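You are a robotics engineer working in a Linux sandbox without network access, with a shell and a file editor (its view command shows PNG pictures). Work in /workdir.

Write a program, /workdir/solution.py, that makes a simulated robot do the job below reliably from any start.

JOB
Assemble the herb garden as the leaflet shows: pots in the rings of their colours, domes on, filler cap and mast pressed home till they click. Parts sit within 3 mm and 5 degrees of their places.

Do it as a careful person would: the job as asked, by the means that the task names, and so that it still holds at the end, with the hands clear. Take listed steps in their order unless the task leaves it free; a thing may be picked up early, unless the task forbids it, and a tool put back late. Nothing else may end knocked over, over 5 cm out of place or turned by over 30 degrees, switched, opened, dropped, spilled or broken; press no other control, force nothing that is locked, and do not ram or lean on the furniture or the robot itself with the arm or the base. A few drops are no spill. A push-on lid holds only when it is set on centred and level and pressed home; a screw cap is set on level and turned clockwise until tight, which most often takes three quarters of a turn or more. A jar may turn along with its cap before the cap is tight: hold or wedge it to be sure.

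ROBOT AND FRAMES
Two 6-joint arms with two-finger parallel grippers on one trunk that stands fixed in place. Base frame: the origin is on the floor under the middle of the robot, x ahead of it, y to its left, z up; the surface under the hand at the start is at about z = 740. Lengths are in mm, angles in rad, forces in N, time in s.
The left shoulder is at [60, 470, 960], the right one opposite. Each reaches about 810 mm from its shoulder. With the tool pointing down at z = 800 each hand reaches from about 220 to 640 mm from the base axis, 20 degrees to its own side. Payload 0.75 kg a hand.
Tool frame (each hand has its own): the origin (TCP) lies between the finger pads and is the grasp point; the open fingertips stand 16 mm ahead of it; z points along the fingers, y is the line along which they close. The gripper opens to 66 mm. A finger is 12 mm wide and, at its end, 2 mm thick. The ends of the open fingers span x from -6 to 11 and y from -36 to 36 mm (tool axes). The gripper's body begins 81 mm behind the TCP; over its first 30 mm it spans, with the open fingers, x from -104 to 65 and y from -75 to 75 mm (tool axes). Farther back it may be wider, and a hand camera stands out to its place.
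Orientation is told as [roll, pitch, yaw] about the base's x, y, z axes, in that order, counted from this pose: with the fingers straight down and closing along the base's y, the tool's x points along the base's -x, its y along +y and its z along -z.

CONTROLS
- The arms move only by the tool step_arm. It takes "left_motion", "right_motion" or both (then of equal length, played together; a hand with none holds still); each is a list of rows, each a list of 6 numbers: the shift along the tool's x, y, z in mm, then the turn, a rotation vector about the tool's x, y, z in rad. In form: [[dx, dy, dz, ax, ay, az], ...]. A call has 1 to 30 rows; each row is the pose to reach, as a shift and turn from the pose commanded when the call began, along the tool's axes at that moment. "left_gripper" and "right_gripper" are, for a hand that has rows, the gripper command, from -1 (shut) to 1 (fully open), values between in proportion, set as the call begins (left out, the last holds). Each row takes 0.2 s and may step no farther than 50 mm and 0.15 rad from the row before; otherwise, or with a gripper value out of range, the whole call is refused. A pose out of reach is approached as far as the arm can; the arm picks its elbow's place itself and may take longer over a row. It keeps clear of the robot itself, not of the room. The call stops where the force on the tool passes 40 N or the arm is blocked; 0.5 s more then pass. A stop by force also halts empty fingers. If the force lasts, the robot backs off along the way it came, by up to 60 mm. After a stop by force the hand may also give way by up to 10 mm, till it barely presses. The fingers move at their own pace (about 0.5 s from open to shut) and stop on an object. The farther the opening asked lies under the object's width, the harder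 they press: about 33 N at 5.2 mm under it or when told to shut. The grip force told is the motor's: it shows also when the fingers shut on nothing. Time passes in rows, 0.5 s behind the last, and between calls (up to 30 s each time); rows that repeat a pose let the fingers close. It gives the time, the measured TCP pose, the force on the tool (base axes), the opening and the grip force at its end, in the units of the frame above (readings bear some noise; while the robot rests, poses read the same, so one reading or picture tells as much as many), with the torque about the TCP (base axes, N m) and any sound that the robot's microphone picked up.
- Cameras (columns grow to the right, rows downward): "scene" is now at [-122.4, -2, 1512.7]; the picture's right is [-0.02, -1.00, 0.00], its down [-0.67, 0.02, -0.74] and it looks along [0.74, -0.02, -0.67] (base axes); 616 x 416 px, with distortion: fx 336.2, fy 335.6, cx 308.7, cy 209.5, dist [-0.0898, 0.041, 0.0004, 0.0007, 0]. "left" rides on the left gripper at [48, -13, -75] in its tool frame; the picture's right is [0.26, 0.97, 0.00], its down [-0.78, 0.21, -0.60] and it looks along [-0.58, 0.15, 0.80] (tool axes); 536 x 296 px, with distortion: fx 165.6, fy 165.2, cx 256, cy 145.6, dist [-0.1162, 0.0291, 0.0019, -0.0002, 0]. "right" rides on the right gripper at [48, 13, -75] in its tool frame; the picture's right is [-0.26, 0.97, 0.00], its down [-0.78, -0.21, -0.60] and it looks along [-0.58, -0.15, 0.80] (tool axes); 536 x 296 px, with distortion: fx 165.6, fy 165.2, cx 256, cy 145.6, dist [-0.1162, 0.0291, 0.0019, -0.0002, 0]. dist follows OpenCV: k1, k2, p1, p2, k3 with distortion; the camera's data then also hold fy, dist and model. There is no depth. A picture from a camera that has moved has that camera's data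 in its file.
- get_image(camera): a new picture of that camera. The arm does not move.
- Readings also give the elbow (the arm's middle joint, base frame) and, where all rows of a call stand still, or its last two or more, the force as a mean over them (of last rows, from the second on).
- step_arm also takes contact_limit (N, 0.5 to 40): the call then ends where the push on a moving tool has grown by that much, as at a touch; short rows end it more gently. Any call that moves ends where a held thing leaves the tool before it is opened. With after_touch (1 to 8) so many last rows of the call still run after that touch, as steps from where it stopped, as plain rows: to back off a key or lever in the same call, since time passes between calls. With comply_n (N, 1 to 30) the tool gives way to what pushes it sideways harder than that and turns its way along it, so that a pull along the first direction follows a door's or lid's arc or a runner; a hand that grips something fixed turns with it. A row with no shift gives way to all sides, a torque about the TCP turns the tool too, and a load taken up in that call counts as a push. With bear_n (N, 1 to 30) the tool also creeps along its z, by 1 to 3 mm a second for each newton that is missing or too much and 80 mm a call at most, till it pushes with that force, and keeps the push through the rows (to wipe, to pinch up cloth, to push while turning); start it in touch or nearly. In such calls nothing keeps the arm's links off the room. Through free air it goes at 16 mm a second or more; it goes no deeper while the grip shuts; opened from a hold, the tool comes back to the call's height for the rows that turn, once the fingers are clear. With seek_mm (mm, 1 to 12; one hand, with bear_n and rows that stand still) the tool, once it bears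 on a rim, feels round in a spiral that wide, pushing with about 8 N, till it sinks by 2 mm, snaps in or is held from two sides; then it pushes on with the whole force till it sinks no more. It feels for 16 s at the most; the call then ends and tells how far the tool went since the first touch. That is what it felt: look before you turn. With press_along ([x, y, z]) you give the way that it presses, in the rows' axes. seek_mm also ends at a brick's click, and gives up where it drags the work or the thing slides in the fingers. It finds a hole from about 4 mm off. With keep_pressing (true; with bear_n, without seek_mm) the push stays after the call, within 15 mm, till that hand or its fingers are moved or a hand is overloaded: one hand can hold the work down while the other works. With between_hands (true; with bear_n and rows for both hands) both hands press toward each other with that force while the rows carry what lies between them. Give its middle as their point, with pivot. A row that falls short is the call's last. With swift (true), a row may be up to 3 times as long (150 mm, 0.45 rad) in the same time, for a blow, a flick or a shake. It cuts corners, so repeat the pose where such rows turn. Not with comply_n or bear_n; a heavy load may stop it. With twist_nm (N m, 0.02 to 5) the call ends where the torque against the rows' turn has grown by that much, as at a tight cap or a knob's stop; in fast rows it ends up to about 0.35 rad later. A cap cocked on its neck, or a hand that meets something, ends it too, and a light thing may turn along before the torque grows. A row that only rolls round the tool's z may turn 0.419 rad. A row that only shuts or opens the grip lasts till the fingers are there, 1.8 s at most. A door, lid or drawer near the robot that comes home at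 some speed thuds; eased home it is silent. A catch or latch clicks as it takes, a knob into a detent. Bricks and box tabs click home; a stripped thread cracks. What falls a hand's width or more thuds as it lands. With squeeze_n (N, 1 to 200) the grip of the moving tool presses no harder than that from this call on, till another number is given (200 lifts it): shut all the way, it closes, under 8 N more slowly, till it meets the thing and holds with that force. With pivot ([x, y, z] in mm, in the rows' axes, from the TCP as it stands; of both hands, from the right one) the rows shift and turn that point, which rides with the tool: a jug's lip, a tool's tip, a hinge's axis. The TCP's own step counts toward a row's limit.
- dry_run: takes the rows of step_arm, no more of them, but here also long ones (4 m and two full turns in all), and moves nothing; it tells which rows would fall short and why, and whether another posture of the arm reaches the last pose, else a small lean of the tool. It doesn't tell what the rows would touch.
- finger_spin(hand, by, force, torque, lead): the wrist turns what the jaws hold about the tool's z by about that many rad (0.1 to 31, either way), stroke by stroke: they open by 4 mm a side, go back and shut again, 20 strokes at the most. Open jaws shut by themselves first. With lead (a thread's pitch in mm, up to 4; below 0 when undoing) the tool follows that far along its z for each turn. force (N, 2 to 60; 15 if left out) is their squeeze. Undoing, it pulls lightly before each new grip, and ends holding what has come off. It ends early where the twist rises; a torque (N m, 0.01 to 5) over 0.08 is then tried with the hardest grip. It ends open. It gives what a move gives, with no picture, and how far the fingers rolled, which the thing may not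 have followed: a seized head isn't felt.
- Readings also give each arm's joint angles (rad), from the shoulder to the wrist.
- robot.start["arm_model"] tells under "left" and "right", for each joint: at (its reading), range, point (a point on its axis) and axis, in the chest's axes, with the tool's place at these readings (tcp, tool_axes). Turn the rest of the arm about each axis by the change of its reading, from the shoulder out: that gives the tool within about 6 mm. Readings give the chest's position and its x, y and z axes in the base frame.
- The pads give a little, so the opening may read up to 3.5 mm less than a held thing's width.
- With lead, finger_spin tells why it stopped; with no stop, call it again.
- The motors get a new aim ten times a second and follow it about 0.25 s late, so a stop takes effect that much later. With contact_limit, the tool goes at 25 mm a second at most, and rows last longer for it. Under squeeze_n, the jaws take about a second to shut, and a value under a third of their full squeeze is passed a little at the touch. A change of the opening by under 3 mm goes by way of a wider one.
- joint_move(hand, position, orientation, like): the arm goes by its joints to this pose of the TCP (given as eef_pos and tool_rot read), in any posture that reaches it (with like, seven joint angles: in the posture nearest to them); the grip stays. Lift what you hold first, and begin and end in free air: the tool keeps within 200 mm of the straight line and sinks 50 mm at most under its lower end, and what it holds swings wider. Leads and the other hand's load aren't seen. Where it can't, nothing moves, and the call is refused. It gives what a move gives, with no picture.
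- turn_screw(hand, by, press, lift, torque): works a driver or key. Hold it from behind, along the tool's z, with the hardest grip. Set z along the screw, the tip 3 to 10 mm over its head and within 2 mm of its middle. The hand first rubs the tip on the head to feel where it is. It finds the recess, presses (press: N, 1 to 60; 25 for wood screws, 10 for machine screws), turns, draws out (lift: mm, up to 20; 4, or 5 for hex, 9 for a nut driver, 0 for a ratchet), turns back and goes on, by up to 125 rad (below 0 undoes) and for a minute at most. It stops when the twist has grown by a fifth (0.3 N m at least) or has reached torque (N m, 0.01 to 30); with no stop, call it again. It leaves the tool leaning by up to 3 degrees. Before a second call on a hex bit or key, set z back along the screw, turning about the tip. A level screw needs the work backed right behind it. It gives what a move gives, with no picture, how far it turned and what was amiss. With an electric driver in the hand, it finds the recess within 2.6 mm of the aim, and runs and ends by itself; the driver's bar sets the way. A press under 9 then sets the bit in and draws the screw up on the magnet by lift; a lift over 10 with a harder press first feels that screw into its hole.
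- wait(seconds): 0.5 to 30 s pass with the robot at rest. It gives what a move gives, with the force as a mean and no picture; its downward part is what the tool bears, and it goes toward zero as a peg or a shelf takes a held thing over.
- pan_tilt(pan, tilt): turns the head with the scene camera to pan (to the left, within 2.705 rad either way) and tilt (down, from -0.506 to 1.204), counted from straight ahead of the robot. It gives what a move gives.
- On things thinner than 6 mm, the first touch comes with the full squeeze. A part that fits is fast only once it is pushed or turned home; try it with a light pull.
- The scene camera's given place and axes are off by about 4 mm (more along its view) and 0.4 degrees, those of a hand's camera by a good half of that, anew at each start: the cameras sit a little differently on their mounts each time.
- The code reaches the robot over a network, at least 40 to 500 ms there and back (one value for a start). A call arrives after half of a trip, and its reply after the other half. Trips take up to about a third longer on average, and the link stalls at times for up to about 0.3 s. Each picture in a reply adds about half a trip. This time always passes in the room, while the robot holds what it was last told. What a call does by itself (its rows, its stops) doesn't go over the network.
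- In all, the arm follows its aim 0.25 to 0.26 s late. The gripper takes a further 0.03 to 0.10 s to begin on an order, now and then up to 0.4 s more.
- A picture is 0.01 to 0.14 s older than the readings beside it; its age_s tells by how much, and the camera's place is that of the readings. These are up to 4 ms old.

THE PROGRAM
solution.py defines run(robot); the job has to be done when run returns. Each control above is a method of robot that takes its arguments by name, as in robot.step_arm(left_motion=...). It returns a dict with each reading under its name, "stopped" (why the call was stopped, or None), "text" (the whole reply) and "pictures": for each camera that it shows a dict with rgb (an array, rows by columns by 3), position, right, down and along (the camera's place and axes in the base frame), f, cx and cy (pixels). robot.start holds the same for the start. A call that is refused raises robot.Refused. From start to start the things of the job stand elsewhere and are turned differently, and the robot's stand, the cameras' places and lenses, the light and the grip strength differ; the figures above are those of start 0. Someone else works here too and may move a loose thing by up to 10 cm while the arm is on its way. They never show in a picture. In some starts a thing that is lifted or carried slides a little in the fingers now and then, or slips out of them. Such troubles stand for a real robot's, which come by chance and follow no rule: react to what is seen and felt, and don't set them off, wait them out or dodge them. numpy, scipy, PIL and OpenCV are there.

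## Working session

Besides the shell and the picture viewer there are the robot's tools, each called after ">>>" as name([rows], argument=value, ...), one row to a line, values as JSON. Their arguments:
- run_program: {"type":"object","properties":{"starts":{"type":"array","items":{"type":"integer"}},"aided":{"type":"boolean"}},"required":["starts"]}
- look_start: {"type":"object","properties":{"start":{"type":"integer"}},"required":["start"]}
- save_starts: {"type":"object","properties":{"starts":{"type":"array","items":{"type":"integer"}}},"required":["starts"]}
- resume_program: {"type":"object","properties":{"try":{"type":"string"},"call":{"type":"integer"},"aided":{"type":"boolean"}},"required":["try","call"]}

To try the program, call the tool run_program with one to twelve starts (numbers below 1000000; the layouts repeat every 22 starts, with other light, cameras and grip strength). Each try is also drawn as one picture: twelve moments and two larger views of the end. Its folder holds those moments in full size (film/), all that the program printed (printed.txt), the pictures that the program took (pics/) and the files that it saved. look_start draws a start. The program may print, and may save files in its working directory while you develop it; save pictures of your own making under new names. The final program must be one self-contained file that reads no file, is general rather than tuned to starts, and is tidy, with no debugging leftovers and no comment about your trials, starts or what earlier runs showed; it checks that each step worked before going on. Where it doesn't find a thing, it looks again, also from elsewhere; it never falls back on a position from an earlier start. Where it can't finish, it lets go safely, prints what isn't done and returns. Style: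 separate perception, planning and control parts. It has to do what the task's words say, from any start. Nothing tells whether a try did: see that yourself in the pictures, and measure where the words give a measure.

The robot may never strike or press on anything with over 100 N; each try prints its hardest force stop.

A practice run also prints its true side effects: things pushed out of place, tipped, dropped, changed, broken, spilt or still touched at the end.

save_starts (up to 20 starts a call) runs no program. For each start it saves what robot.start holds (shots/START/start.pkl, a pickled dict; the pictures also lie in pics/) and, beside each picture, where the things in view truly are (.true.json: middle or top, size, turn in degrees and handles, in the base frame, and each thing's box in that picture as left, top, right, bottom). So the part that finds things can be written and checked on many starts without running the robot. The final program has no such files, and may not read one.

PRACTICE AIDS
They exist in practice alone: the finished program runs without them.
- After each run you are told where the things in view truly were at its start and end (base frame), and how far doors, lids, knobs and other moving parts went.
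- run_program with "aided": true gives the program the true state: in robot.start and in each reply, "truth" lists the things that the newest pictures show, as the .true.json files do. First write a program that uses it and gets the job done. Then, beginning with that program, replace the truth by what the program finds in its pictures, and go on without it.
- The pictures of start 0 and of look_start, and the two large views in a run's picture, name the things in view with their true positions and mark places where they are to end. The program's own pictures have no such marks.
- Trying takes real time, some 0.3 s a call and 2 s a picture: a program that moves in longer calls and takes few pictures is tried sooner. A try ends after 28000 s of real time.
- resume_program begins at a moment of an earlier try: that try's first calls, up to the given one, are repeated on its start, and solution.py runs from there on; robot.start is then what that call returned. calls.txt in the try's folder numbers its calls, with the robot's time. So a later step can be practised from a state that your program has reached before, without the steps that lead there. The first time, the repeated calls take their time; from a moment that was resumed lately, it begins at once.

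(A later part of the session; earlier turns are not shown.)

View /workdir/m.png

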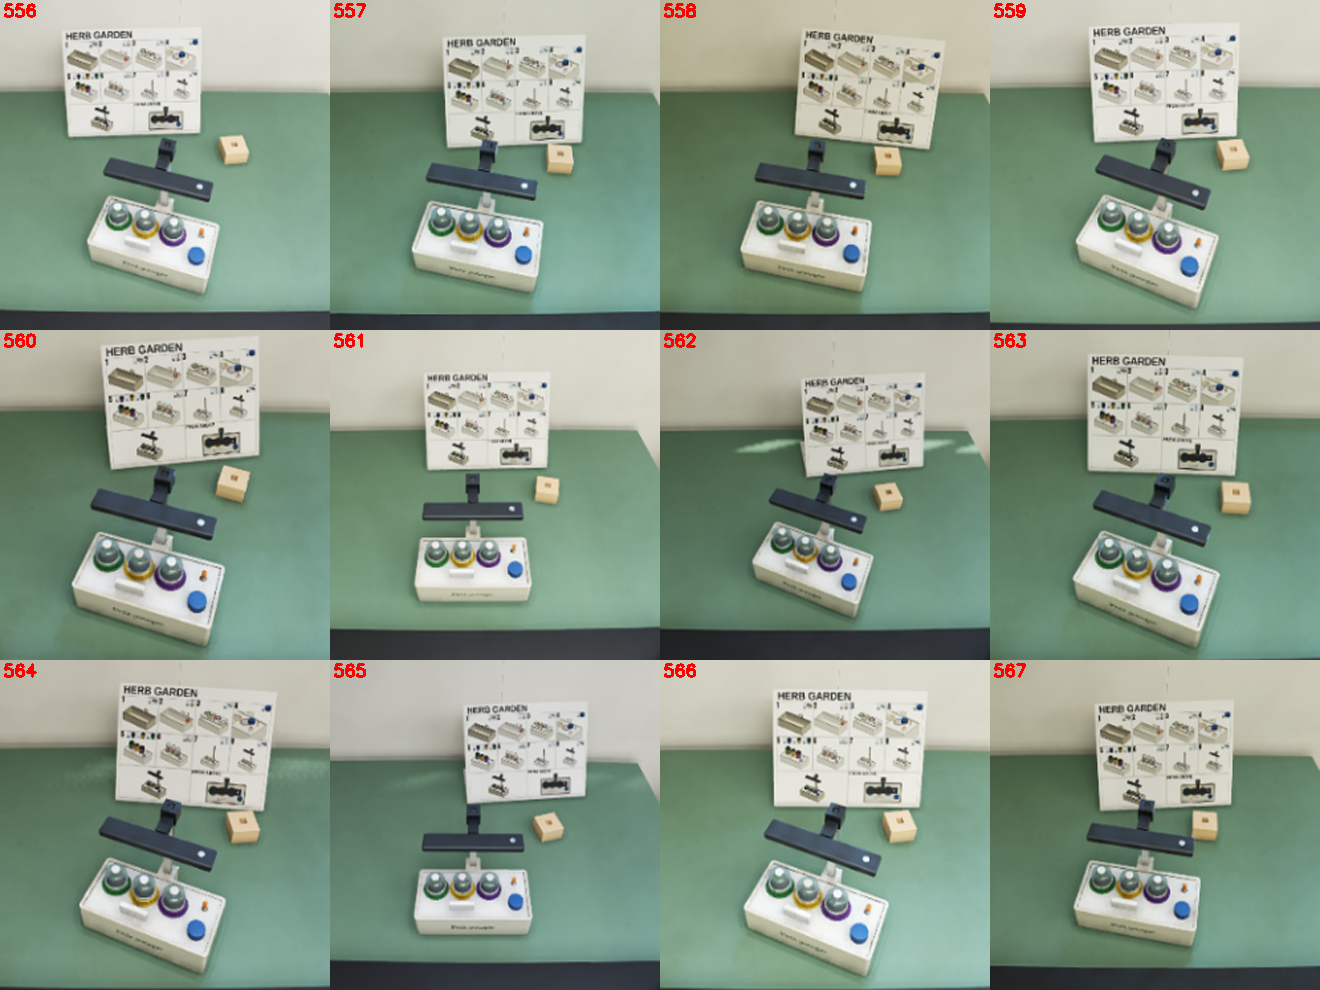

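>>> run_program(starts=[568,569,570,571,572,573,574,575,576,577,578,579])

```text
start 568: the program ran to its end; ended at 675 s after 408 calls; force stops 0; side effects: none; picture: runs/064_start568/film.png
truly, at the start (base frame, mm): herb trough middle [544.0, -37.0, 776.0], turned -86.0 degrees; float gauge middle [513.0, -242.0, 781.0], turned -88.0 degrees; pot deck middle [484.0, 295.0, 755.0], turned -107.0 degrees; basil pot middle [369.0, -289.0, 777.0], turned -84.0 degrees; seedling dome middle [446.0, -460.0, 761.0], turned -56.0 degrees; thyme pot middle [600.0, -227.0, 777.0], turned -94.0 degrees; seedling dome middle [644.0, -350.0, 761.0], turned -77.0 degrees; sage pot middle [451.0, -325.0, 777.0], turned -84.0 degrees; seedling dome middle [526.0, -428.0, 761.0], turned -90.0 degrees; grow lamp middle [686.0, 322.0, 755.0], turned -98.0 degrees; filler cap middle [524.0, -297.0, 748.0], turned -87.0 degrees; lamp mast middle [693.0, -228.0, 863.0], turned -89.0 degrees; mast holder middle [693.0, -228.0, 760.0], turned -89.0 degrees
truly, at the end (base frame, mm): herb trough middle [386.0, -4.0, 776.0], turned -90.0 degrees; float gauge middle [396.0, -108.0, 791.0], turned -87.0 degrees; pot deck middle [368.0, -4.0, 817.0], turned -91.0 degrees; basil pot middle [382.0, 88.0, 799.0], turned 7.0 degrees; seedling dome middle [382.0, 88.0, 834.0], turned -42.0 degrees; thyme pot middle [382.0, 22.0, 799.0], turned -64.0 degrees; seedling dome middle [381.0, 22.0, 834.0], turned -32.0 degrees; sage pot middle [381.0, -44.0, 799.0], turned -43.0 degrees; seedling dome middle [381.0, -45.0, 834.0], turned -20.0 degrees; grow lamp middle [416.0, -4.0, 976.0], turned -91.0 degrees; filler cap middle [339.0, -107.0, 817.0], turned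 -43.0 degrees; lamp mast middle [455.0, -5.0, 877.0], turned -1.0 degrees
The herb garden is assembled.

start 569: the program ran to its end; ended at 890 s after 618 calls; force stops 0; side effects: none; picture: runs/064_start569/film.png
truly, at the start (base frame, mm): herb trough middle [549.0, -37.0, 776.0], turned -103.0 degrees; float gauge middle [466.0, -257.0, 781.0], turned -104.0 degrees; pot deck middle [394.0, 291.0, 755.0], turned -87.0 degrees; basil pot middle [463.0, -412.0, 777.0], turned -89.0 degrees; seedling dome middle [539.0, -440.0, 761.0], turned -93.0 degrees; thyme pot middle [556.0, -241.0, 777.0], turned -88.0 degrees; seedling dome middle [675.0, -331.0, 761.0], turned -87.0 degrees; sage pot middle [382.0, -276.0, 777.0], turned -105.0 degrees; seedling dome middle [611.0, -453.0, 761.0], turned -66.0 degrees; grow lamp middle [556.0, 322.0, 755.0], turned -94.0 degrees; filler cap middle [560.0, -312.0, 748.0], turned -84.0 degrees; lamp mast middle [652.0, -254.0, 863.0], turned -90.0 degrees; mast holder middle [652.0, -254.0, 760.0], turned -90.0 degrees
truly, at the end (base frame, mm): herb trough middle [375.0, -27.0, 776.0], turned -113.0 degrees; float gauge middle [343.0, -127.0, 791.0], turned -82.0 degrees; pot deck middle [358.0, -19.0, 817.0], turned -113.0 degrees; basil pot middle [408.0, 61.0, 799.0], turned 11.0 degrees; seedling dome middle [382.0, 0.0, 834.0], turned -44.0 degrees; thyme pot middle [382.0, -1.0, 799.0], turned -55.0 degrees; seedling dome middle [355.0, -61.0, 834.0], turned -81.0 degrees; sage pot middle [355.0, -62.0, 799.0], turned -81.0 degrees; seedling dome middle [408.0, 60.0, 834.0], turned -17.0 degrees; grow lamp middle [402.0, -39.0, 978.0], turned -113.0 degrees; filler cap middle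 [292.0, -104.0, 817.0], turned -92.0 degrees; lamp mast middle [438.0, -54.0, 877.0], turned -23.0 degrees
deck, attempt 1: the deck is not where it was
The herb garden is assembled.

start 570: the program ran to its end; ended at 855 s after 455 calls; force stops 0; side effects: none; picture: runs/064_start570/film.png
truly, at the start (base frame, mm): herb trough middle [575.0, -39.0, 776.0], turned -93.0 degrees; float gauge middle [418.0, -190.0, 781.0], turned -90.0 degrees; pot deck middle [430.0, 308.0, 755.0], turned -85.0 degrees; basil pot middle [360.0, -323.0, 777.0], turned -96.0 degrees; seedling dome middle [421.0, -466.0, 761.0], turned -98.0 degrees; thyme pot middle [546.0, -273.0, 777.0], turned -95.0 degrees; seedling dome middle [627.0, -356.0, 761.0], turned -81.0 degrees; sage pot middle [451.0, -304.0, 777.0], turned -67.0 degrees; seedling dome middle [661.0, -462.0, 761.0], turned -95.0 degrees; grow lamp middle [604.0, 264.0, 755.0], turned -82.0 degrees; filler cap middle [493.0, -391.0, 748.0], turned -77.0 degrees; lamp mast middle [641.0, -241.0, 863.0], turned -102.0 degrees; mast holder middle [641.0, -241.0, 760.0], turned -102.0 degrees
truly, at the end (base frame, mm): herb trough middle [383.0, -21.0, 776.0], turned -103.0 degrees; float gauge middle [370.0, -125.0, 791.0], turned -117.0 degrees; pot deck middle [365.0, -17.0, 817.0], turned -103.0 degrees; basil pot middle [400.0, 70.0, 799.0], turned 16.0 degrees; seedling dome middle [399.0, 69.0, 834.0], turned 16.0 degrees; thyme pot middle [385.0, 5.0, 799.0], turned -76.0 degrees; seedling dome middle [370.0, -59.0, 834.0], turned -48.0 degrees; sage pot middle [370.0, -59.0, 799.0], turned -48.0 degrees; seedling dome middle [385.0, 5.0, 834.0], turned -46.0 degrees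; grow lamp middle [412.0, -28.0, 977.0], turned -103.0 degrees; filler cap middle [315.0, -112.0, 817.0], turned -43.0 degrees; lamp mast middle [450.0, -36.0, 877.0], turned -13.0 degrees
The herb garden is assembled.

start 571: the program ran to its end; ended at 915 s after 484 calls; force stops 0; side effects: none; picture: runs/064_start571/film.png
truly, at the start (base frame, mm): herb trough middle [499.0, -17.0, 776.0], turned -76.0 degrees; float gauge middle [325.0, -158.0, 781.0], turned -91.0 degrees; pot deck middle [478.0, 298.0, 755.0], turned -100.0 degrees; basil pot middle [378.0, -398.0, 777.0], turned -96.0 degrees; seedling dome middle [463.0, -465.0, 761.0], turned -62.0 degrees; thyme pot middle [553.0, -227.0, 777.0], turned -91.0 degrees; seedling dome middle [701.0, -354.0, 761.0], turned -64.0 degrees; sage pot middle [378.0, -323.0, 777.0], turned -84.0 degrees; seedling dome middle [655.0, -461.0, 761.0], turned -107.0 degrees; grow lamp middle [658.0, 328.0, 755.0], turned -102.0 degrees; filler cap middle [538.0, -308.0, 748.0], turned -112.0 degrees; lamp mast middle [643.0, -267.0, 863.0], turned -91.0 degrees
truly, at the end (base frame, mm): herb trough middle [381.0, 4.0, 776.0], turned -89.0 degrees; float gauge middle [393.0, -100.0, 791.0], turned -106.0 degrees; pot deck middle [362.0, 5.0, 817.0], turned -89.0 degrees; basil pot middle [374.0, 97.0, 799.0], turned -128.0 degrees; seedling dome middle [376.0, -35.0, 834.0], turned -1.0 degrees; thyme pot middle [375.0, 31.0, 799.0], turned -62.0 degrees; seedling dome middle [374.0, 31.0, 834.0], turned -33.0 degrees; sage pot middle [375.0, -35.0, 799.0], turned -56.0 degrees; seedling dome middle [373.0, 96.0, 834.0], turned -45.0 degrees; grow lamp middle [410.0, 5.0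, 976.0], turned -90.0 degrees; filler cap middle [335.0, -100.0, 817.0], turned -96.0 degrees; lamp mast middle [450.0, 5.0, 877.0], turned 0.0 degrees; mast holder middle [643.0, -268.0, 760.0], turned -91.0 degrees
The herb garden is assembled.

start 572: the program ran to its end; ended at 687 s after 406 calls; force stops 0; side effects: none; picture: runs/064_start572/film.png
truly, at the start (base frame, mm): herb trough middle [563.0, -26.0, 776.0], turned -98.0 degrees; float gauge middle [408.0, -164.0, 781.0], turned -105.0 degrees; pot deck middle [441.0, 296.0, 755.0], turned -93.0 degrees; basil pot middle [372.0, -375.0, 777.0], turned -56.0 degrees; seedling dome middle [463.0, -443.0, 761.0], turned -100.0 degrees; thyme pot middle [526.0, -246.0, 777.0], turned -81.0 degrees; seedling dome middle [644.0, -340.0, 761.0], turned -78.0 degrees; sage pot middle [384.0, -263.0, 777.0], turned -54.0 degrees; seedling dome middle [626.0, -438.0, 761.0], turned -52.0 degrees; grow lamp middle [619.0, 284.0, 755.0], turned -72.0 degrees; filler cap middle [466.0, -332.0, 748.0], turned -66.0 degrees; lamp mast middle [626.0, -256.0, 863.0], turned -82.0 degrees; mast holder middle [626.0, -256.0, 760.0], turned -82.0 degrees
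truly, at the end (base frame, mm): herb trough middle [380.0, -14.0, 776.0], turned -102.0 degrees; float gauge middle [368.0, -118.0, 791.0], turned -117.0 degrees; pot deck middle [362.0, -10.0, 817.0], turned -102.0 degrees; basil pot middle [396.0, 77.0, 799.0], turned -83.0 degrees; seedling dome middle [395.0, 77.0, 834.0], turned -98.0 degrees; thyme pot middle [382.0, 13.0, 799.0], turned -64.0 degrees; seedling dome middle [381.0, 12.0, 834.0], turned -61.0 degrees; sage pot middle [368.0, -52.0, 799.0], turned -34.0 degrees; seedling dome middle [368.0, -52.0, 834.0], turned -4.0 degrees; grow lamp middle [409.0, -21.0, 976.0], turned -102.0 degrees; filler cap middle [313.0, -106.0, 817.0], turned -33.0 degrees; lamp mast middle [447.0, -29.0, 877.0], turned -12.0 degrees; mast holder middle [623.0, -257.0, 760.0], turned -82.0 degrees
The herb garden is assembled.

start 573: the program ran to its end; ended at 1008 s after 575 calls; force stops 0; side effects: none; picture: runs/064_start573/film.png
truly, at the start (base frame, mm): herb trough middle [578.0, -9.0, 776.0], turned -82.0 degrees; float gauge middle [429.0, -175.0, 781.0], turned -70.0 degrees; pot deck middle [418.0, 308.0, 755.0], turned -95.0 degrees; basil pot middle [369.0, -361.0, 777.0], turned -88.0 degrees; seedling dome middle [455.0, -408.0, 761.0], turned -126.0 degrees; thyme pot middle [561.0, -229.0, 777.0], turned -110.0 degrees; seedling dome middle [692.0, -324.0, 761.0], turned -63.0 degrees; sage pot middle [477.0, -305.0, 777.0], turned -96.0 degrees; seedling dome middle [548.0, -461.0, 761.0], turned -74.0 degrees; grow lamp middle [574.0, 283.0, 755.0], turned -84.0 degrees; filler cap middle [608.0, -333.0, 748.0], turned -74.0 degrees; lamp mast middle [672.0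, -215.0, 863.0], turned -88.0 degrees; mast holder middle [672.0, -215.0, 760.0], turned -88.0 degrees
truly, at the end (base frame, mm): herb trough middle [378.0, 2.0, 776.0], turned -90.0 degrees; float gauge middle [389.0, -102.0, 791.0], turned -125.0 degrees; pot deck middle [360.0, 3.0, 817.0], turned -90.0 degrees; basil pot middle [374.0, 95.0, 799.0], turned -116.0 degrees; seedling dome middle [373.0, 95.0, 834.0], turned -52.0 degrees; thyme pot middle [375.0, 28.0, 799.0], turned -80.0 degrees; seedling dome middle [373.0, -38.0, 834.0], turned -18.0 degrees; sage pot middle [374.0, -37.0, 799.0], turned -49.0 degrees; seedling dome middle [374.0, 28.0, 834.0], turned -13.0 degrees; grow lamp middle [408.0, 2.0, 976.0], turned -90.0 degrees; filler cap middle [332.0, -101.0, 817.0], turned -29.0 degrees; lamp mast middle [447.0, 2.0, 877.0], turned 0.0 degrees
The herb garden is assembled.

start 574: the program ran to its end; ended at 737 s after 440 calls; force stops 0; side effects: none; picture: runs/064_start574/film.png
truly, at the start (base frame, mm): herb trough middle [554.0, -40.0, 776.0], turned -98.0 degrees; float gauge middle [399.0, -166.0, 781.0], turned -75.0 degrees; pot deck middle [471.0, 287.0, 755.0], turned -86.0 degrees; basil pot middle [349.0, -330.0, 777.0], turned -96.0 degrees; seedling dome middle [539.0, -436.0, 761.0], turned -66.0 degrees; thyme pot middle [550.0, -269.0, 777.0], turned -87.0 degrees; seedling dome middle [641.0, -344.0, 761.0], turned -107.0 degrees; sage pot middle [468.0, -301.0, 777.0], turned -97.0 degrees; seedling dome middle [624.0, -476.0, 761.0], turned -109.0 degrees; grow lamp middle [696.0, 271.0, 755.0], turned -59.0 degrees; filler cap middle [424.0, -383.0, 748.0], turned -55.0 degrees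; lamp mast middle [635.0, -245.0, 863.0], turned -90.0 degrees
truly, at the end (base frame, mm): herb trough middle [384.0, -14.0, 776.0], turned -102.0 degrees; float gauge middle [373.0, -118.0, 791.0], turned -56.0 degrees; pot deck middle [367.0, -10.0, 817.0], turned -102.0 degrees; basil pot middle [398.0, 77.0, 799.0], turned 20.0 degrees; seedling dome middle [385.0, 12.0, 834.0], turned -3.0 degrees; thyme pot middle [385.0, 12.0, 799.0], turned -83.0 degrees; seedling dome middle [398.0, 76.0, 834.0], turned -60.0 degrees; sage pot middle [372.0, -52.0, 799.0], turned -66.0 degrees; seedling dome middle [372.0, -52.0, 834.0], turned -61.0 degrees; grow lamp middle [413.0, -20.0, 976.0], turned -102.0 degrees; filler cap middle [318.0, -106.0, 817.0], turned -25.0 degrees; lamp mast middle [452.0, -29.0, 877.0], turned -12.0 degrees
The herb garden is assembled.

start 575: the program ran to its end; ended at 647 s after 409 calls; force stops 0; side effects: none; picture: runs/064_start575/film.png
truly, at the start (base frame, mm): herb trough middle [566.0, -15.0, 776.0], turned -78.0 degrees; float gauge middle [366.0, -146.0, 781.0], turned -120.0 degrees; pot deck middle [396.0, 311.0, 755.0], turned -101.0 degrees; basil pot middle [358.0, -292.0, 777.0], turned -51.0 degrees; seedling dome middle [462.0, -457.0, 761.0], turned -56.0 degrees; thyme pot middle [540.0, -260.0, 777.0], turned -75.0 degrees; seedling dome middle [677.0, -347.0, 761.0], turned -92.0 degrees; sage pot middle [451.0, -299.0, 777.0], turned -87.0 degrees; seedling dome middle [621.0, -469.0, 761.0], turned -109.0 degrees; grow lamp middle [629.0, 341.0, 755.0], turned -100.0 degrees; filler cap middle [598.0, -364.0, 748.0], turned -92.0 degrees; lamp mast middle [647.0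, -253.0, 863.0], turned -104.0 degrees
truly, at the end (base frame, mm): herb trough middle [380.0, -2.0, 776.0], turned -90.0 degrees; float gauge middle [392.0, -105.0, 791.0], turned 165.0 degrees; pot deck middle [361.0, -1.0, 817.0], turned -90.0 degrees; basil pot middle [374.0, 91.0, 799.0], turned 35.0 degrees; seedling dome middle [374.0, 91.0, 834.0], turned -26.0 degrees; thyme pot middle [374.0, 25.0, 799.0], turned -62.0 degrees; seedling dome middle [374.0, 25.0, 834.0], turned -46.0 degrees; sage pot middle [376.0, -40.0, 799.0], turned -56.0 degrees; seedling dome middle [375.0, -40.0, 834.0], turned -48.0 degrees; grow lamp middle [410.0, -1.0, 976.0], turned -90.0 degrees; filler cap middle [334.0, -105.0, 817.0], turned -46.0 degrees; lamp mast middle [449.0, -1.0, 877.0], turned 0.0 degrees
The herb garden is assembled.

start 576: the program ran to its end; ended at 724 s after 426 calls; force stops 0; side effects: none; picture: runs/064_start576/film.png
truly, at the start (base frame, mm): herb trough middle [579.0, -43.0, 776.0], turned -94.0 degrees; float gauge middle [502.0, -224.0, 781.0], turned -84.0 degrees; pot deck middle [455.0, 285.0, 755.0], turned -65.0 degrees; basil pot middle [361.0, -415.0, 777.0], turned -59.0 degrees; seedling dome middle [453.0, -475.0, 761.0], turned -100.0 degrees; thyme pot middle [560.0, -296.0, 777.0], turned -91.0 degrees; seedling dome middle [647.0, -357.0, 761.0], turned -73.0 degrees; sage pot middle [389.0, -241.0, 777.0], turned -109.0 degrees; seedling dome middle [531.0, -421.0, 761.0], turned -90.0 degrees; grow lamp middle [665.0, 276.0, 755.0], turned -104.0 degrees; filler cap middle [572.0, -358.0, 748.0], turned -92.0 degrees; lamp mast middle [639.0, -246.0, 863.0], turned -91.0 degrees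; mast holder middle [639.0, -246.0, 760.0], turned -91.0 degrees; leaflet middle [789.0, -94.0, 873.0], turned -90.0 degrees
truly, at the end (base frame, mm): herb trough middle [376.0, -34.0, 776.0], turned -108.0 degrees; float gauge middle [355.0, -137.0, 791.0], turned -98.0 degrees; pot deck middle [358.0, -29.0, 817.0], turned -108.0 degrees; basil pot middle [400.0, 53.0, 799.0], turned 42.0 degrees; seedling dome middle [359.0, -71.0, 834.0], turned -44.0 degrees; thyme pot middle [378.0, -9.0, 799.0], turned -33.0 degrees; seedling dome middle [378.0, -8.0, 834.0], turned -31.0 degrees; sage pot middle [359.0, -72.0, 799.0], turned -100.0 degrees; seedling dome middle [400.0, 54.0, 834.0], turned -3.0 degrees; grow lamp middle [404.0, -44.0, 976.0], turned -108.0 degrees; filler cap middle [299.0, -119.0, 817.0], turned -110.0 degrees; lamp mast middle [442.0, -56.0, 877.0], turned -18.0 degrees
The herb garden is assembled.

start 577: the program ran to its end; ended at 780 s after 525 calls; force stops 0; side effects: none; picture: runs/064_start577/film.png
truly, at the start (base frame, mm): herb trough middle [530.0, -39.0, 776.0], turned -80.0 degrees; float gauge middle [360.0, -109.0, 781.0], turned -99.0 degrees; pot deck middle [492.0, 305.0, 755.0], turned -99.0 degrees; basil pot middle [348.0, -302.0, 777.0], turned -55.0 degrees; seedling dome middle [474.0, -476.0, 761.0], turned -77.0 degrees; thyme pot middle [544.0, -243.0, 777.0], turned -75.0 degrees; seedling dome middle [611.0, -352.0, 761.0], turned -78.0 degrees; sage pot middle [339.0, -210.0, 777.0], turned -106.0 degrees; seedling dome middle [640.0, -457.0, 761.0], turned -75.0 degrees; grow lamp middle [711.0, 262.0, 755.0], turned -111.0 degrees; filler cap middle [454.0,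 -379.0, 748.0], turned -55.0 degrees; lamp mast middle [648.0, -251.0, 863.0], turned -95.0 degrees; mast holder middle [648.0, -251.0, 760.0], turned -95.0 degrees
truly, at the end (base frame, mm): herb trough middle [369.0, -3.0, 776.0], turned -90.0 degrees; float gauge middle [381.0, -107.0, 791.0], turned -112.0 degrees; pot deck middle [351.0, -2.0, 817.0], turned -90.0 degrees; basil pot middle [364.0, 90.0, 799.0], turned -105.0 degrees; seedling dome middle [364.0, -42.0, 834.0], turned -16.0 degrees; thyme pot middle [364.0, 24.0, 799.0], turned -57.0 degrees; seedling dome middle [363.0, 24.0, 834.0], turned -34.0 degrees; sage pot middle [364.0, -43.0, 799.0], turned -102.0 degrees; seedling dome middle [364.0, 91.0, 834.0], turned -15.0 degrees; grow lamp middle [399.0, -3.0, 976.0], turned -90.0 degrees; filler cap middle [323.0, -106.0, 817.0], turned -11.0 degrees; lamp mast middle [439.0, -3.0, 877.0], turned 0.0 degrees
The herb garden is assembled.

start 578: the program ran to its end; ended at 927 s after 605 calls; force stops 0; side effects: none; picture: runs/064_start578/film.png
truly, at the start (base frame, mm): herb trough middle [506.0, -43.0, 776.0], turned -97.0 degrees; float gauge middle [521.0, -230.0, 781.0], turned -79.0 degrees; pot deck middle [405.0, 277.0, 755.0], turned -57.0 degrees; basil pot middle [402.0, -430.0, 777.0], turned -68.0 degrees; seedling dome middle [510.0, -444.0, 761.0], turned -105.0 degrees; thyme pot middle [591.0, -267.0, 777.0], turned -84.0 degrees; seedling dome middle [614.0, -347.0, 761.0], turned -104.0 degrees; sage pot middle [483.0, -300.0, 777.0], turned -86.0 degrees; seedling dome middle [697.0, -449.0, 761.0], turned -68.0 degrees; grow lamp middle [612.0, 315.0, 755.0], turned -96.0 degrees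; filler cap middle [536.0, -365.0, 748.0], turned -86.0 degrees; lamp mast middle [686.0, -256.0, 863.0], turned -83.0 degrees; mast holder middle [686.0, -256.0, 760.0], turned -83.0 degrees
truly, at the end (base frame, mm): herb trough middle [379.0, -22.0, 776.0], turned -102.0 degrees; float gauge middle [369.0, -125.0, 791.0], turned -46.0 degrees; pot deck middle [360.0, -17.0, 817.0], turned -102.0 degrees; basil pot middle [392.0, 71.0, 799.0], turned 22.0 degrees; seedling dome middle [392.0, 70.0, 834.0], turned -87.0 degrees; thyme pot middle [379.0, 6.0, 799.0], turned -26.0 degrees; seedling dome middle [366.0, -58.0, 834.0], turned -64.0 degrees; sage pot middle [366.0, -59.0, 799.0], turned -53.0 degrees; seedling dome middle [379.0, 5.0, 834.0], turned -5.0 degrees; grow lamp middle [408.0, -28.0, 976.0], turned -101.0 degrees; filler cap middle [312.0, -113.0, 817.0], turned -19.0 degrees; lamp mast middle [447.0, -35.0, 877.0], turned -11.0 degrees
lamp, attempt 1: the lamp has slipped out of the hand
pressing lamp, attempt 1: no click under the lamp
pressing lamp, attempt 2: no click under the lamp
pressing lamp, attempt 3: no click under the lamp
pressing lamp, attempt 4: no click under the lamp
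pressing lamp, attempt 5: no click under the lamp
pressing lamp, attempt 6: no click under the lamp
Not done: pressing lamp

start 579: the program ran to its end; ended at 825 s after 411 calls; force stops 0; side effects: none; picture: runs/064_start579/film.png
truly, at the start (base frame, mm): herb trough middle [550.0, -40.0, 776.0], turned -79.0 degrees; float gauge middle [355.0, -167.0, 781.0], turned -88.0 degrees; pot deck middle [394.0, 297.0, 755.0], turned -73.0 degrees; basil pot middle [417.0, -421.0, 777.0], turned -118.0 degrees; seedling dome middle [538.0, -464.0, 761.0], turned -97.0 degrees; thyme pot middle [559.0, -252.0, 777.0], turned -78.0 degrees; seedling dome middle [631.0, -346.0, 761.0], turned -100.0 degrees; sage pot middle [390.0, -276.0, 777.0], turned -94.0 degrees; seedling dome middle [710.0, -454.0, 761.0], turned -86.0 degrees; grow lamp middle [652.0, 341.0, 755.0], turned -108.0 degrees; filler cap middle [473.0, -303.0, 748.0], turned -126.0 degrees; lamp mast middle [650.0, -254.0, 863.0], turned -95.0 degrees; mast holder middle [650.0, -254.0, 760.0], turned -95.0 degrees
truly, at the end (base frame, mm): herb trough middle [379.0, -16.0, 776.0], turned -97.0 degrees; float gauge middle [378.0, -121.0, 791.0], turned -109.0 degrees; pot deck middle [362.0, -13.0, 817.0], turned -97.0 degrees; basil pot middle [386.0, 76.0, 799.0], turned -135.0 degrees; seedling dome middle [385.0, 75.0, 834.0], turned -73.0 degrees; thyme pot middle [379.0, 11.0, 799.0], turned -66.0 degrees; seedling dome middle [370.0, -55.0, 834.0], turned -61.0 degrees; sage pot middle [371.0, -55.0, 799.0], turned -70.0 degrees; seedling dome middle [378.0, 10.0, 834.0], turned -32.0 degrees; grow lamp middle [409.0, -20.0, 976.0], turned -97.0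 degrees; filler cap middle [321.0, -113.0, 817.0], turned -88.0 degrees; lamp mast middle [448.0, -25.0, 877.0], turned -7.0 degrees
The herb garden is assembled.
```

```bash
cd /workdir; cmp solution.py solution_run063.py && echo same; ls runs | tail -15; ls runs/064_start578 runs/064_start578/film | head -60; cat runs/064_start578/printed.txt; wc -l runs/064_start578/calls.txt
```

```text
same
063_start565
063_start566
063_start567
064_start568
064_start569
064_start570
064_start571
064_start572
064_start573
064_start574
064_start575
064_start576
064_start577
064_start578
064_start579
runs/064_start578:
calls.txt
film
film.png
pics
printed.txt
solution.py

runs/064_start578/film:
00_0s.png
01_39s.png
02_79s.png
03_144s.png
04_206s.png
05_285s.png
06_397s.png
07_468s.png
08_568s.png
09_715s.png
10_815s.png
11_927s.png
lamp, attempt 1: the lamp has slipped out of the hand
pressing lamp, attempt 1: no click under the lamp
pressing lamp, attempt 2: no click under the lamp
pressing lamp, attempt 3: no click under the lamp
pressing lamp, attempt 4: no click under the lamp
pressing lamp, attempt 5: no click under the lamp
pressing lamp, attempt 6: no click under the lamp
Not done: pressing lamp
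605 runs/064_start578/calls.txt
```

```bash
cd /workdir; cat src/p_job.py
```

```text
class Job:
    """The steps of the assembly, each tried anew after a setback."""

    ATTEMPTS = 6

    def __init__(self, robot):
        self.body = Body(robot)
        self.link, self.arms, self.layout = self.body.link, self.body.arms, self.body.layout

    # ---- taking a part

    def close_in(self, arm, name, grip, spare=24):
        """Bring the fingers round a thing with some spare opening, steering by the hand's camera; gives its pose."""
        opening = min(grip_width(SHAPES[name], grip) + spare, 66)
        self.body.travel(arm, backed(self.layout.where[name] @ grip, 70), opening=opening)
        lies, doubt = self.layout.where[name], 7.0
        for distance in (22, 0, 0, 0, 0):
            fit = self.layout.sight(arm.look(), name, doubt)
            if fit and fit.count:
                lies = fit.T
                self.layout.correct(name, lies)
            elif distance or tilt_of(lies) < 45 * DEG:  # a tipped part may not show up from very near
                raise Setback(f"the {name} is not where it was")
            goal, doubt = backed(lies @ grip, distance), 1.5
            if arm.miss(goal) < 2.2 or arm.in_touch:
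                break
            arm.steer(goal, step=15)
        if arm.in_touch:
            arm.glide(lifted(arm.tool, 2))
        return lies

    def read_holder(self, arm):
        """The mast's own faces do not show how it is turned; its holder does."""
        self.body.face(arm, apply(self.layout.where["holder"], 20 * Z), 220, 0, 25)
        fit = self.layout.sight(arm.look(), "holder", 15)
        if fit is None:
            raise Setback("the mast's holder is not where it was")
        self.layout.correct("holder", fit.T)
        self.layout.put("mast", lifted(self.layout.where["holder"], 8))

    def close_in_over(self, arm, name, tool):
        """Bring the shut fingertips to that pose over a spot of a thing; gives how far above the spot they are."""
        over = inv(self.layout.where[name]) @ tool
        lies = self.close_in(arm, name, over, spare=0)
        return apply(arm.tool, FINGERTIP)[2] - apply(lies @ over, FINGERTIP)[2] + TOUCH_GAP

    def draw_near(self, arm, name, first, last):
        """Draw a flat part over the table under the fingertips, and see where it has got to."""
        arm.drag(self.close_in_over(arm, name, first), lifted(last, -TOUCH_GAP), 5)
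        self.layout.put(name, shifted(self.layout.where[name], (last - first)[:3, 3] * (1, 1, 0)))
        arm.glide(lifted(arm.tool, 20), backed(arm.tool, 60), step=8)
        self.body.go_home(arm)
        self.body.survey((name,))

    def take(self, name):
        """Grip the part and lift it, or draw it nearer first; tells whether it can be fitted as it is held."""
        part, arm, where = PARTS[name], self.arms[PARTS[name].hand], self.layout.where
        if name not in where:
            raise Setback(f"the {name} is not found")
        if name == "mast" and "holder" in where and norm((where[name] - lifted(where["holder"], 8))[:3, 3]) < 20:
            self.read_holder(arm)
        seat, room = self.layout.seat(name), self.body.room(arm, name)
        cost, grip = best_grip(part, where[name], seat, room)
        is_handy = cost < np.inf and stretch(arm.side, where[name] @ grip) < EASY_REACH
        if not is_handy and (drag := best_drag(part, where[name], room)):
            self.draw_near(arm, name, *drag)
            return False
        plan = (grip, grip) if cost < np.inf else Regrasp(part, seat, room).next_grip(where[name])
        if plan is None:
            raise Setback(f"no way to hold the {name}")
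        approach, grip = plan
        lies = self.close_in(arm, name, approach)
        held = squared(inv(arm.tool) @ lies, grip)
        self.layout.handled.add(name)
        arm.grip(0)
        if abs(arm.opening + 0.5 - grip_width(part.shape, grip)) > 5:
            raise Setback(f"the fingers did not close on the {name}")
        del where[name]
        arm.cargo, arm.held, arm.span = name, held, arm.opening
        if part.clicks:
            self.link.catch = "open"
        self.body.lift_clear(arm, part.shape.lowest(lies) + 45)
        return cost < np.inf

    def put_down(self, arm):
        """Set the held part on a clear spot of the table, where it is best taken anew."""
        self.body.check_hold(arm)
        name, plan = arm.cargo, Regrasp(PARTS[arm.cargo], self.layout.seat(arm.cargo), self.body.room(arm))
        place, tool = plan.next_place(arm.tool, arm.held)
        self.body.travel(arm, lifted(tool, 25))
        arm.steer(lifted(tool, 6), step=8)
        arm.glide(lifted(tool, -3), step=3)
        self.let_go(arm)
        self.layout.put(name, place)

    def take_to_fit(self, name):
        arm = self.arms[PARTS[name].hand]
        for _ in range(REGRASPS + 1):
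            if self.take(name):
                return
            if arm.cargo:
                self.put_down(arm)
        raise Setback(f"no good grip on the {name}")

    # ---- fitting a part

    def carry_over(self, arm):
        """Bring the held part above its seat; a big one stops higher up first, in case it has slid."""
        part, seat = PARTS[arm.cargo], self.layout.seat(arm.cargo)
        for spare in (0, 3, 8):  # a part that is gripped low is let go just above its seat
            cost, turn = best_turn(part, lifted(seat, spare), arm.held, self.body.room(arm))
            if cost < np.inf:
                break
        arm.held = arm.held @ inv(turn)
        above = lifted(seat, part.entry + HOVER)
        if part.watch:
            self.body.travel(arm, drawn_in(arm.side, lifted(above, 25) @ inv(arm.held), REACH - 10))
            self.body.check_hold(arm)
        self.body.travel(arm, above @ inv(arm.held))

    def clicked(self, name):
        return PARTS[name].clicks and self.link.catch == "shut"

    def let_go(self, arm):
        """Leave the held part where it is; one that has clicked home is fitted."""
        name, arm.cargo = arm.cargo, None
        self.layout.where[name] = arm.tool @ arm.held
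        if self.clicked(name):
            self.layout.where[name] = self.layout.seat(name)
            self.layout.fitted.append(name)
        arm.release()

    def seen_offset(self, name, eye):
        """How a part that should be on its seat lies there, or None where it is not seen."""
        part, view, hand = PARTS[name], eye.look(), self.body.hands(eye)
        base = self.layout.sight(view, part.base, 3.0, hand)
        found = base and self.layout.track(view, name, base.carrying(part.seat, 0.2 * self.layout.PLAY),
                                           slack_of(1.5, 1.5, 1.5, 1.5), slack_of(4, 4, 6, 4), hand)
        return inv(found[1]) @ found[0].T if found and found[0].support > 0.55 else None

    def check_seated(self, name, eye, turns=(None, -25, 25)):
        """Whether a view shows the part in its place; the turn None is the view from where the eye is."""
        seat = self.layout.where[name] = self.layout.seat(name)
        for turn in turns:
            if turn:
                self.body.face(eye, apply(seat, 20 * Z), 190, turn, 30)
            offset = self.seen_offset(name, eye)
            if offset is not None and norm(offset[:3, 3]) < 3.5 and tilt_of(offset) < 4 * DEG:
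                self.layout.fitted.append(name)
                return True
        if offset is None:
            del self.layout.where[name]
        else:
            self.layout.where[name] = seat @ offset
        return False

    def fit_part(self, name):
        arm = self.arms[PARTS[name].hand]
        if arm.cargo is None:
            may_be_in = name in self.layout.handled and not self.layout.on_table(name)
            if may_be_in and self.check_seated(name, arm, (-25, 25)):
                return
            self.take_to_fit(name)
        self.carry_over(arm)
        fitting = Fitting(self.body, arm)
        fitting.seat_part()
        self.let_go(arm)
        if name not in self.layout.fitted and not self.check_seated(name, fitting.eye):
            raise Setback(f"the {name} does not sit right")

    def press_top(self, name):
        """Press a fitted part home with the shut fingertips, which cannot pull the catch open again."""
        arm, top = self.arms["right"], apply(self.layout.where[name], Z * SHAPES[name].bounds[1][2])
        cost, tool = best_touch(arm.side, top, self.body.room(arm))
        if cost == np.inf:
            raise Setback(f"no way to press the {name}")
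        depth = self.close_in_over(arm, name, tool)
        over = arm.tool
        arm.press(depth, 16)
        arm.glide(over, backed(over, 40), step=12)
        if self.link.catch == "open":
            raise Setback(f"no click under the {name}")

    # ---- the trough

    def close_in_on_wall(self, arm, x, places):
        """Bring the fingers round the trough's end wall at x, in a way that suits all its places."""
        room = self.body.room(arm, "trough")

        def cost(grip):
            return sum(taking_effort(arm.side, place @ grip, room, 34) for place in places)

        grips = [grip for y in (-25, -40, -10) for grip in grips_at((x, y, 61), (15, 25, 35, 45), np.pi / 2)]
        self.close_in(arm, "trough", easiest(grips, cost)[1])

    def draw_trough_near(self):
        """Draw the trough to where both arms reach all of it."""
        start, arms = self.layout.where["trough"], self.arms.values()
        goal = best_trough_place(start, self.layout.things("trough", *self.layout.fitted))
        if goal is start:
            return
        for arm, x in zip(arms, (-133.5, 133.5)):
            self.close_in_on_wall(arm, x, (start, goal))
        for arm in arms:
            arm.grip(0)
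        start = self.layout.where["trough"]
        way = straight(start, goal, 8)
        pull = 8 * unit((goal - start)[:3, 3])
        holds = {arm: inv(start) @ arm.tool for arm in arms}
        paths = {arm: follow(arm.side, arm.q, [T @ hold for T in way], 0.0) for arm, hold in holds.items()}
        if None in paths.values():
            raise Setback("the arms cannot draw the trough that way")
        play({arm: arm.rows(path, pull) for arm, path in paths.items()})
        play({arm: arm.rows([arm.q]) for arm in arms})
        ends = [arm.tool @ inv(hold) for arm, hold in holds.items()]
        self.layout.put("trough", levelled(sum(ends) / 2, TABLE_Z))
        for arm in arms:
            arm.grip(30)
        for arm in arms:
            arm.glide(backed(arm.tool, 70), step=15)
        fit = self.layout.sight(self.arms["right"].look(), "trough", 5)
        if fit is None:
            raise Setback("the trough did not follow the hands")
        self.layout.correct("trough", fit.T)

    # ---- setbacks

    def back_off(self, arm):
        """Take a hand out of touch, with what it holds unless that is fast in its seat."""
        if norm((arm.tool - arm.home)[:3, 3]) < 40:
            return
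        if arm.cargo is None:
            return arm.release()
        self.body.check_hold(arm)
        clear = self.layout.seat(arm.cargo)[2, 3] + PARTS[arm.cargo].entry + 16
        if self.clicked(arm.cargo) or not self.body.lift_clear(arm, clear):
            self.let_go(arm)

    def renew_grip(self, arm, anyway):
        """Put a held part down if it cannot be fitted as it is held, or anyway."""
        if arm.cargo:
            cost, _ = best_turn(PARTS[arm.cargo], self.layout.seat(arm.cargo), arm.held, self.body.room(arm))
            if anyway or cost == np.inf:
                self.put_down(arm)

    def recover(self, regrip):
        """Take both hands out of the way after a setback; with regrip, empty them too."""
        moves = (lambda arm: self.link("wait", seconds=0.5), Arm.feel_cargo, self.back_off,
                 lambda arm: self.renew_grip(arm, regrip), self.body.go_home)
        for move, arm in itertools.product(moves, self.arms.values()):
            try:
                move(arm)
            except SETBACKS as setback:
                print(f"While backing off: {setback}")

    def attempt(self, title, step):
        """Try a step until it works; tells whether it did."""
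        for attempt in range(1, self.ATTEMPTS + 1):
            try:
                self.body.survey(("trough", "holder", title) if attempt > 1 else (), title != "calibration")
                step()
                for arm in self.arms.values():
                    self.body.go_home(arm)
                return True
            except SETBACKS as setback:
                print(f"{title}, attempt {attempt}: {setback}")
                self.recover(regrip=attempt in (3, self.ATTEMPTS))
                if title in self.layout.fitted:
                    return True
        return False

    def steps(self):
        """The titles and actions in their order. The mast's catch may spring open unheard while a hand is on it."""
        steps = [("calibration", self.body.calibrate)]
        for name in PARTS:
            steps.append((name, partial(self.fit_part, name)))
            if name == "float":
                steps.append(("drawing the trough near", self.draw_trough_near))
            if name in ("cap", "mast", "lamp"):
                steps.append((f"pressing {name}", partial(self.press_top, name)))
        return steps

    def assemble(self):
        for arm in self.arms.values():
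            arm.anchor(arm.home)
        undone = [title for title, _ in itertools.dropwhile(lambda step: self.attempt(*step), self.steps())]
        print("Not done: " + ", ".join(undone) if undone else "The herb garden is assembled.")
```

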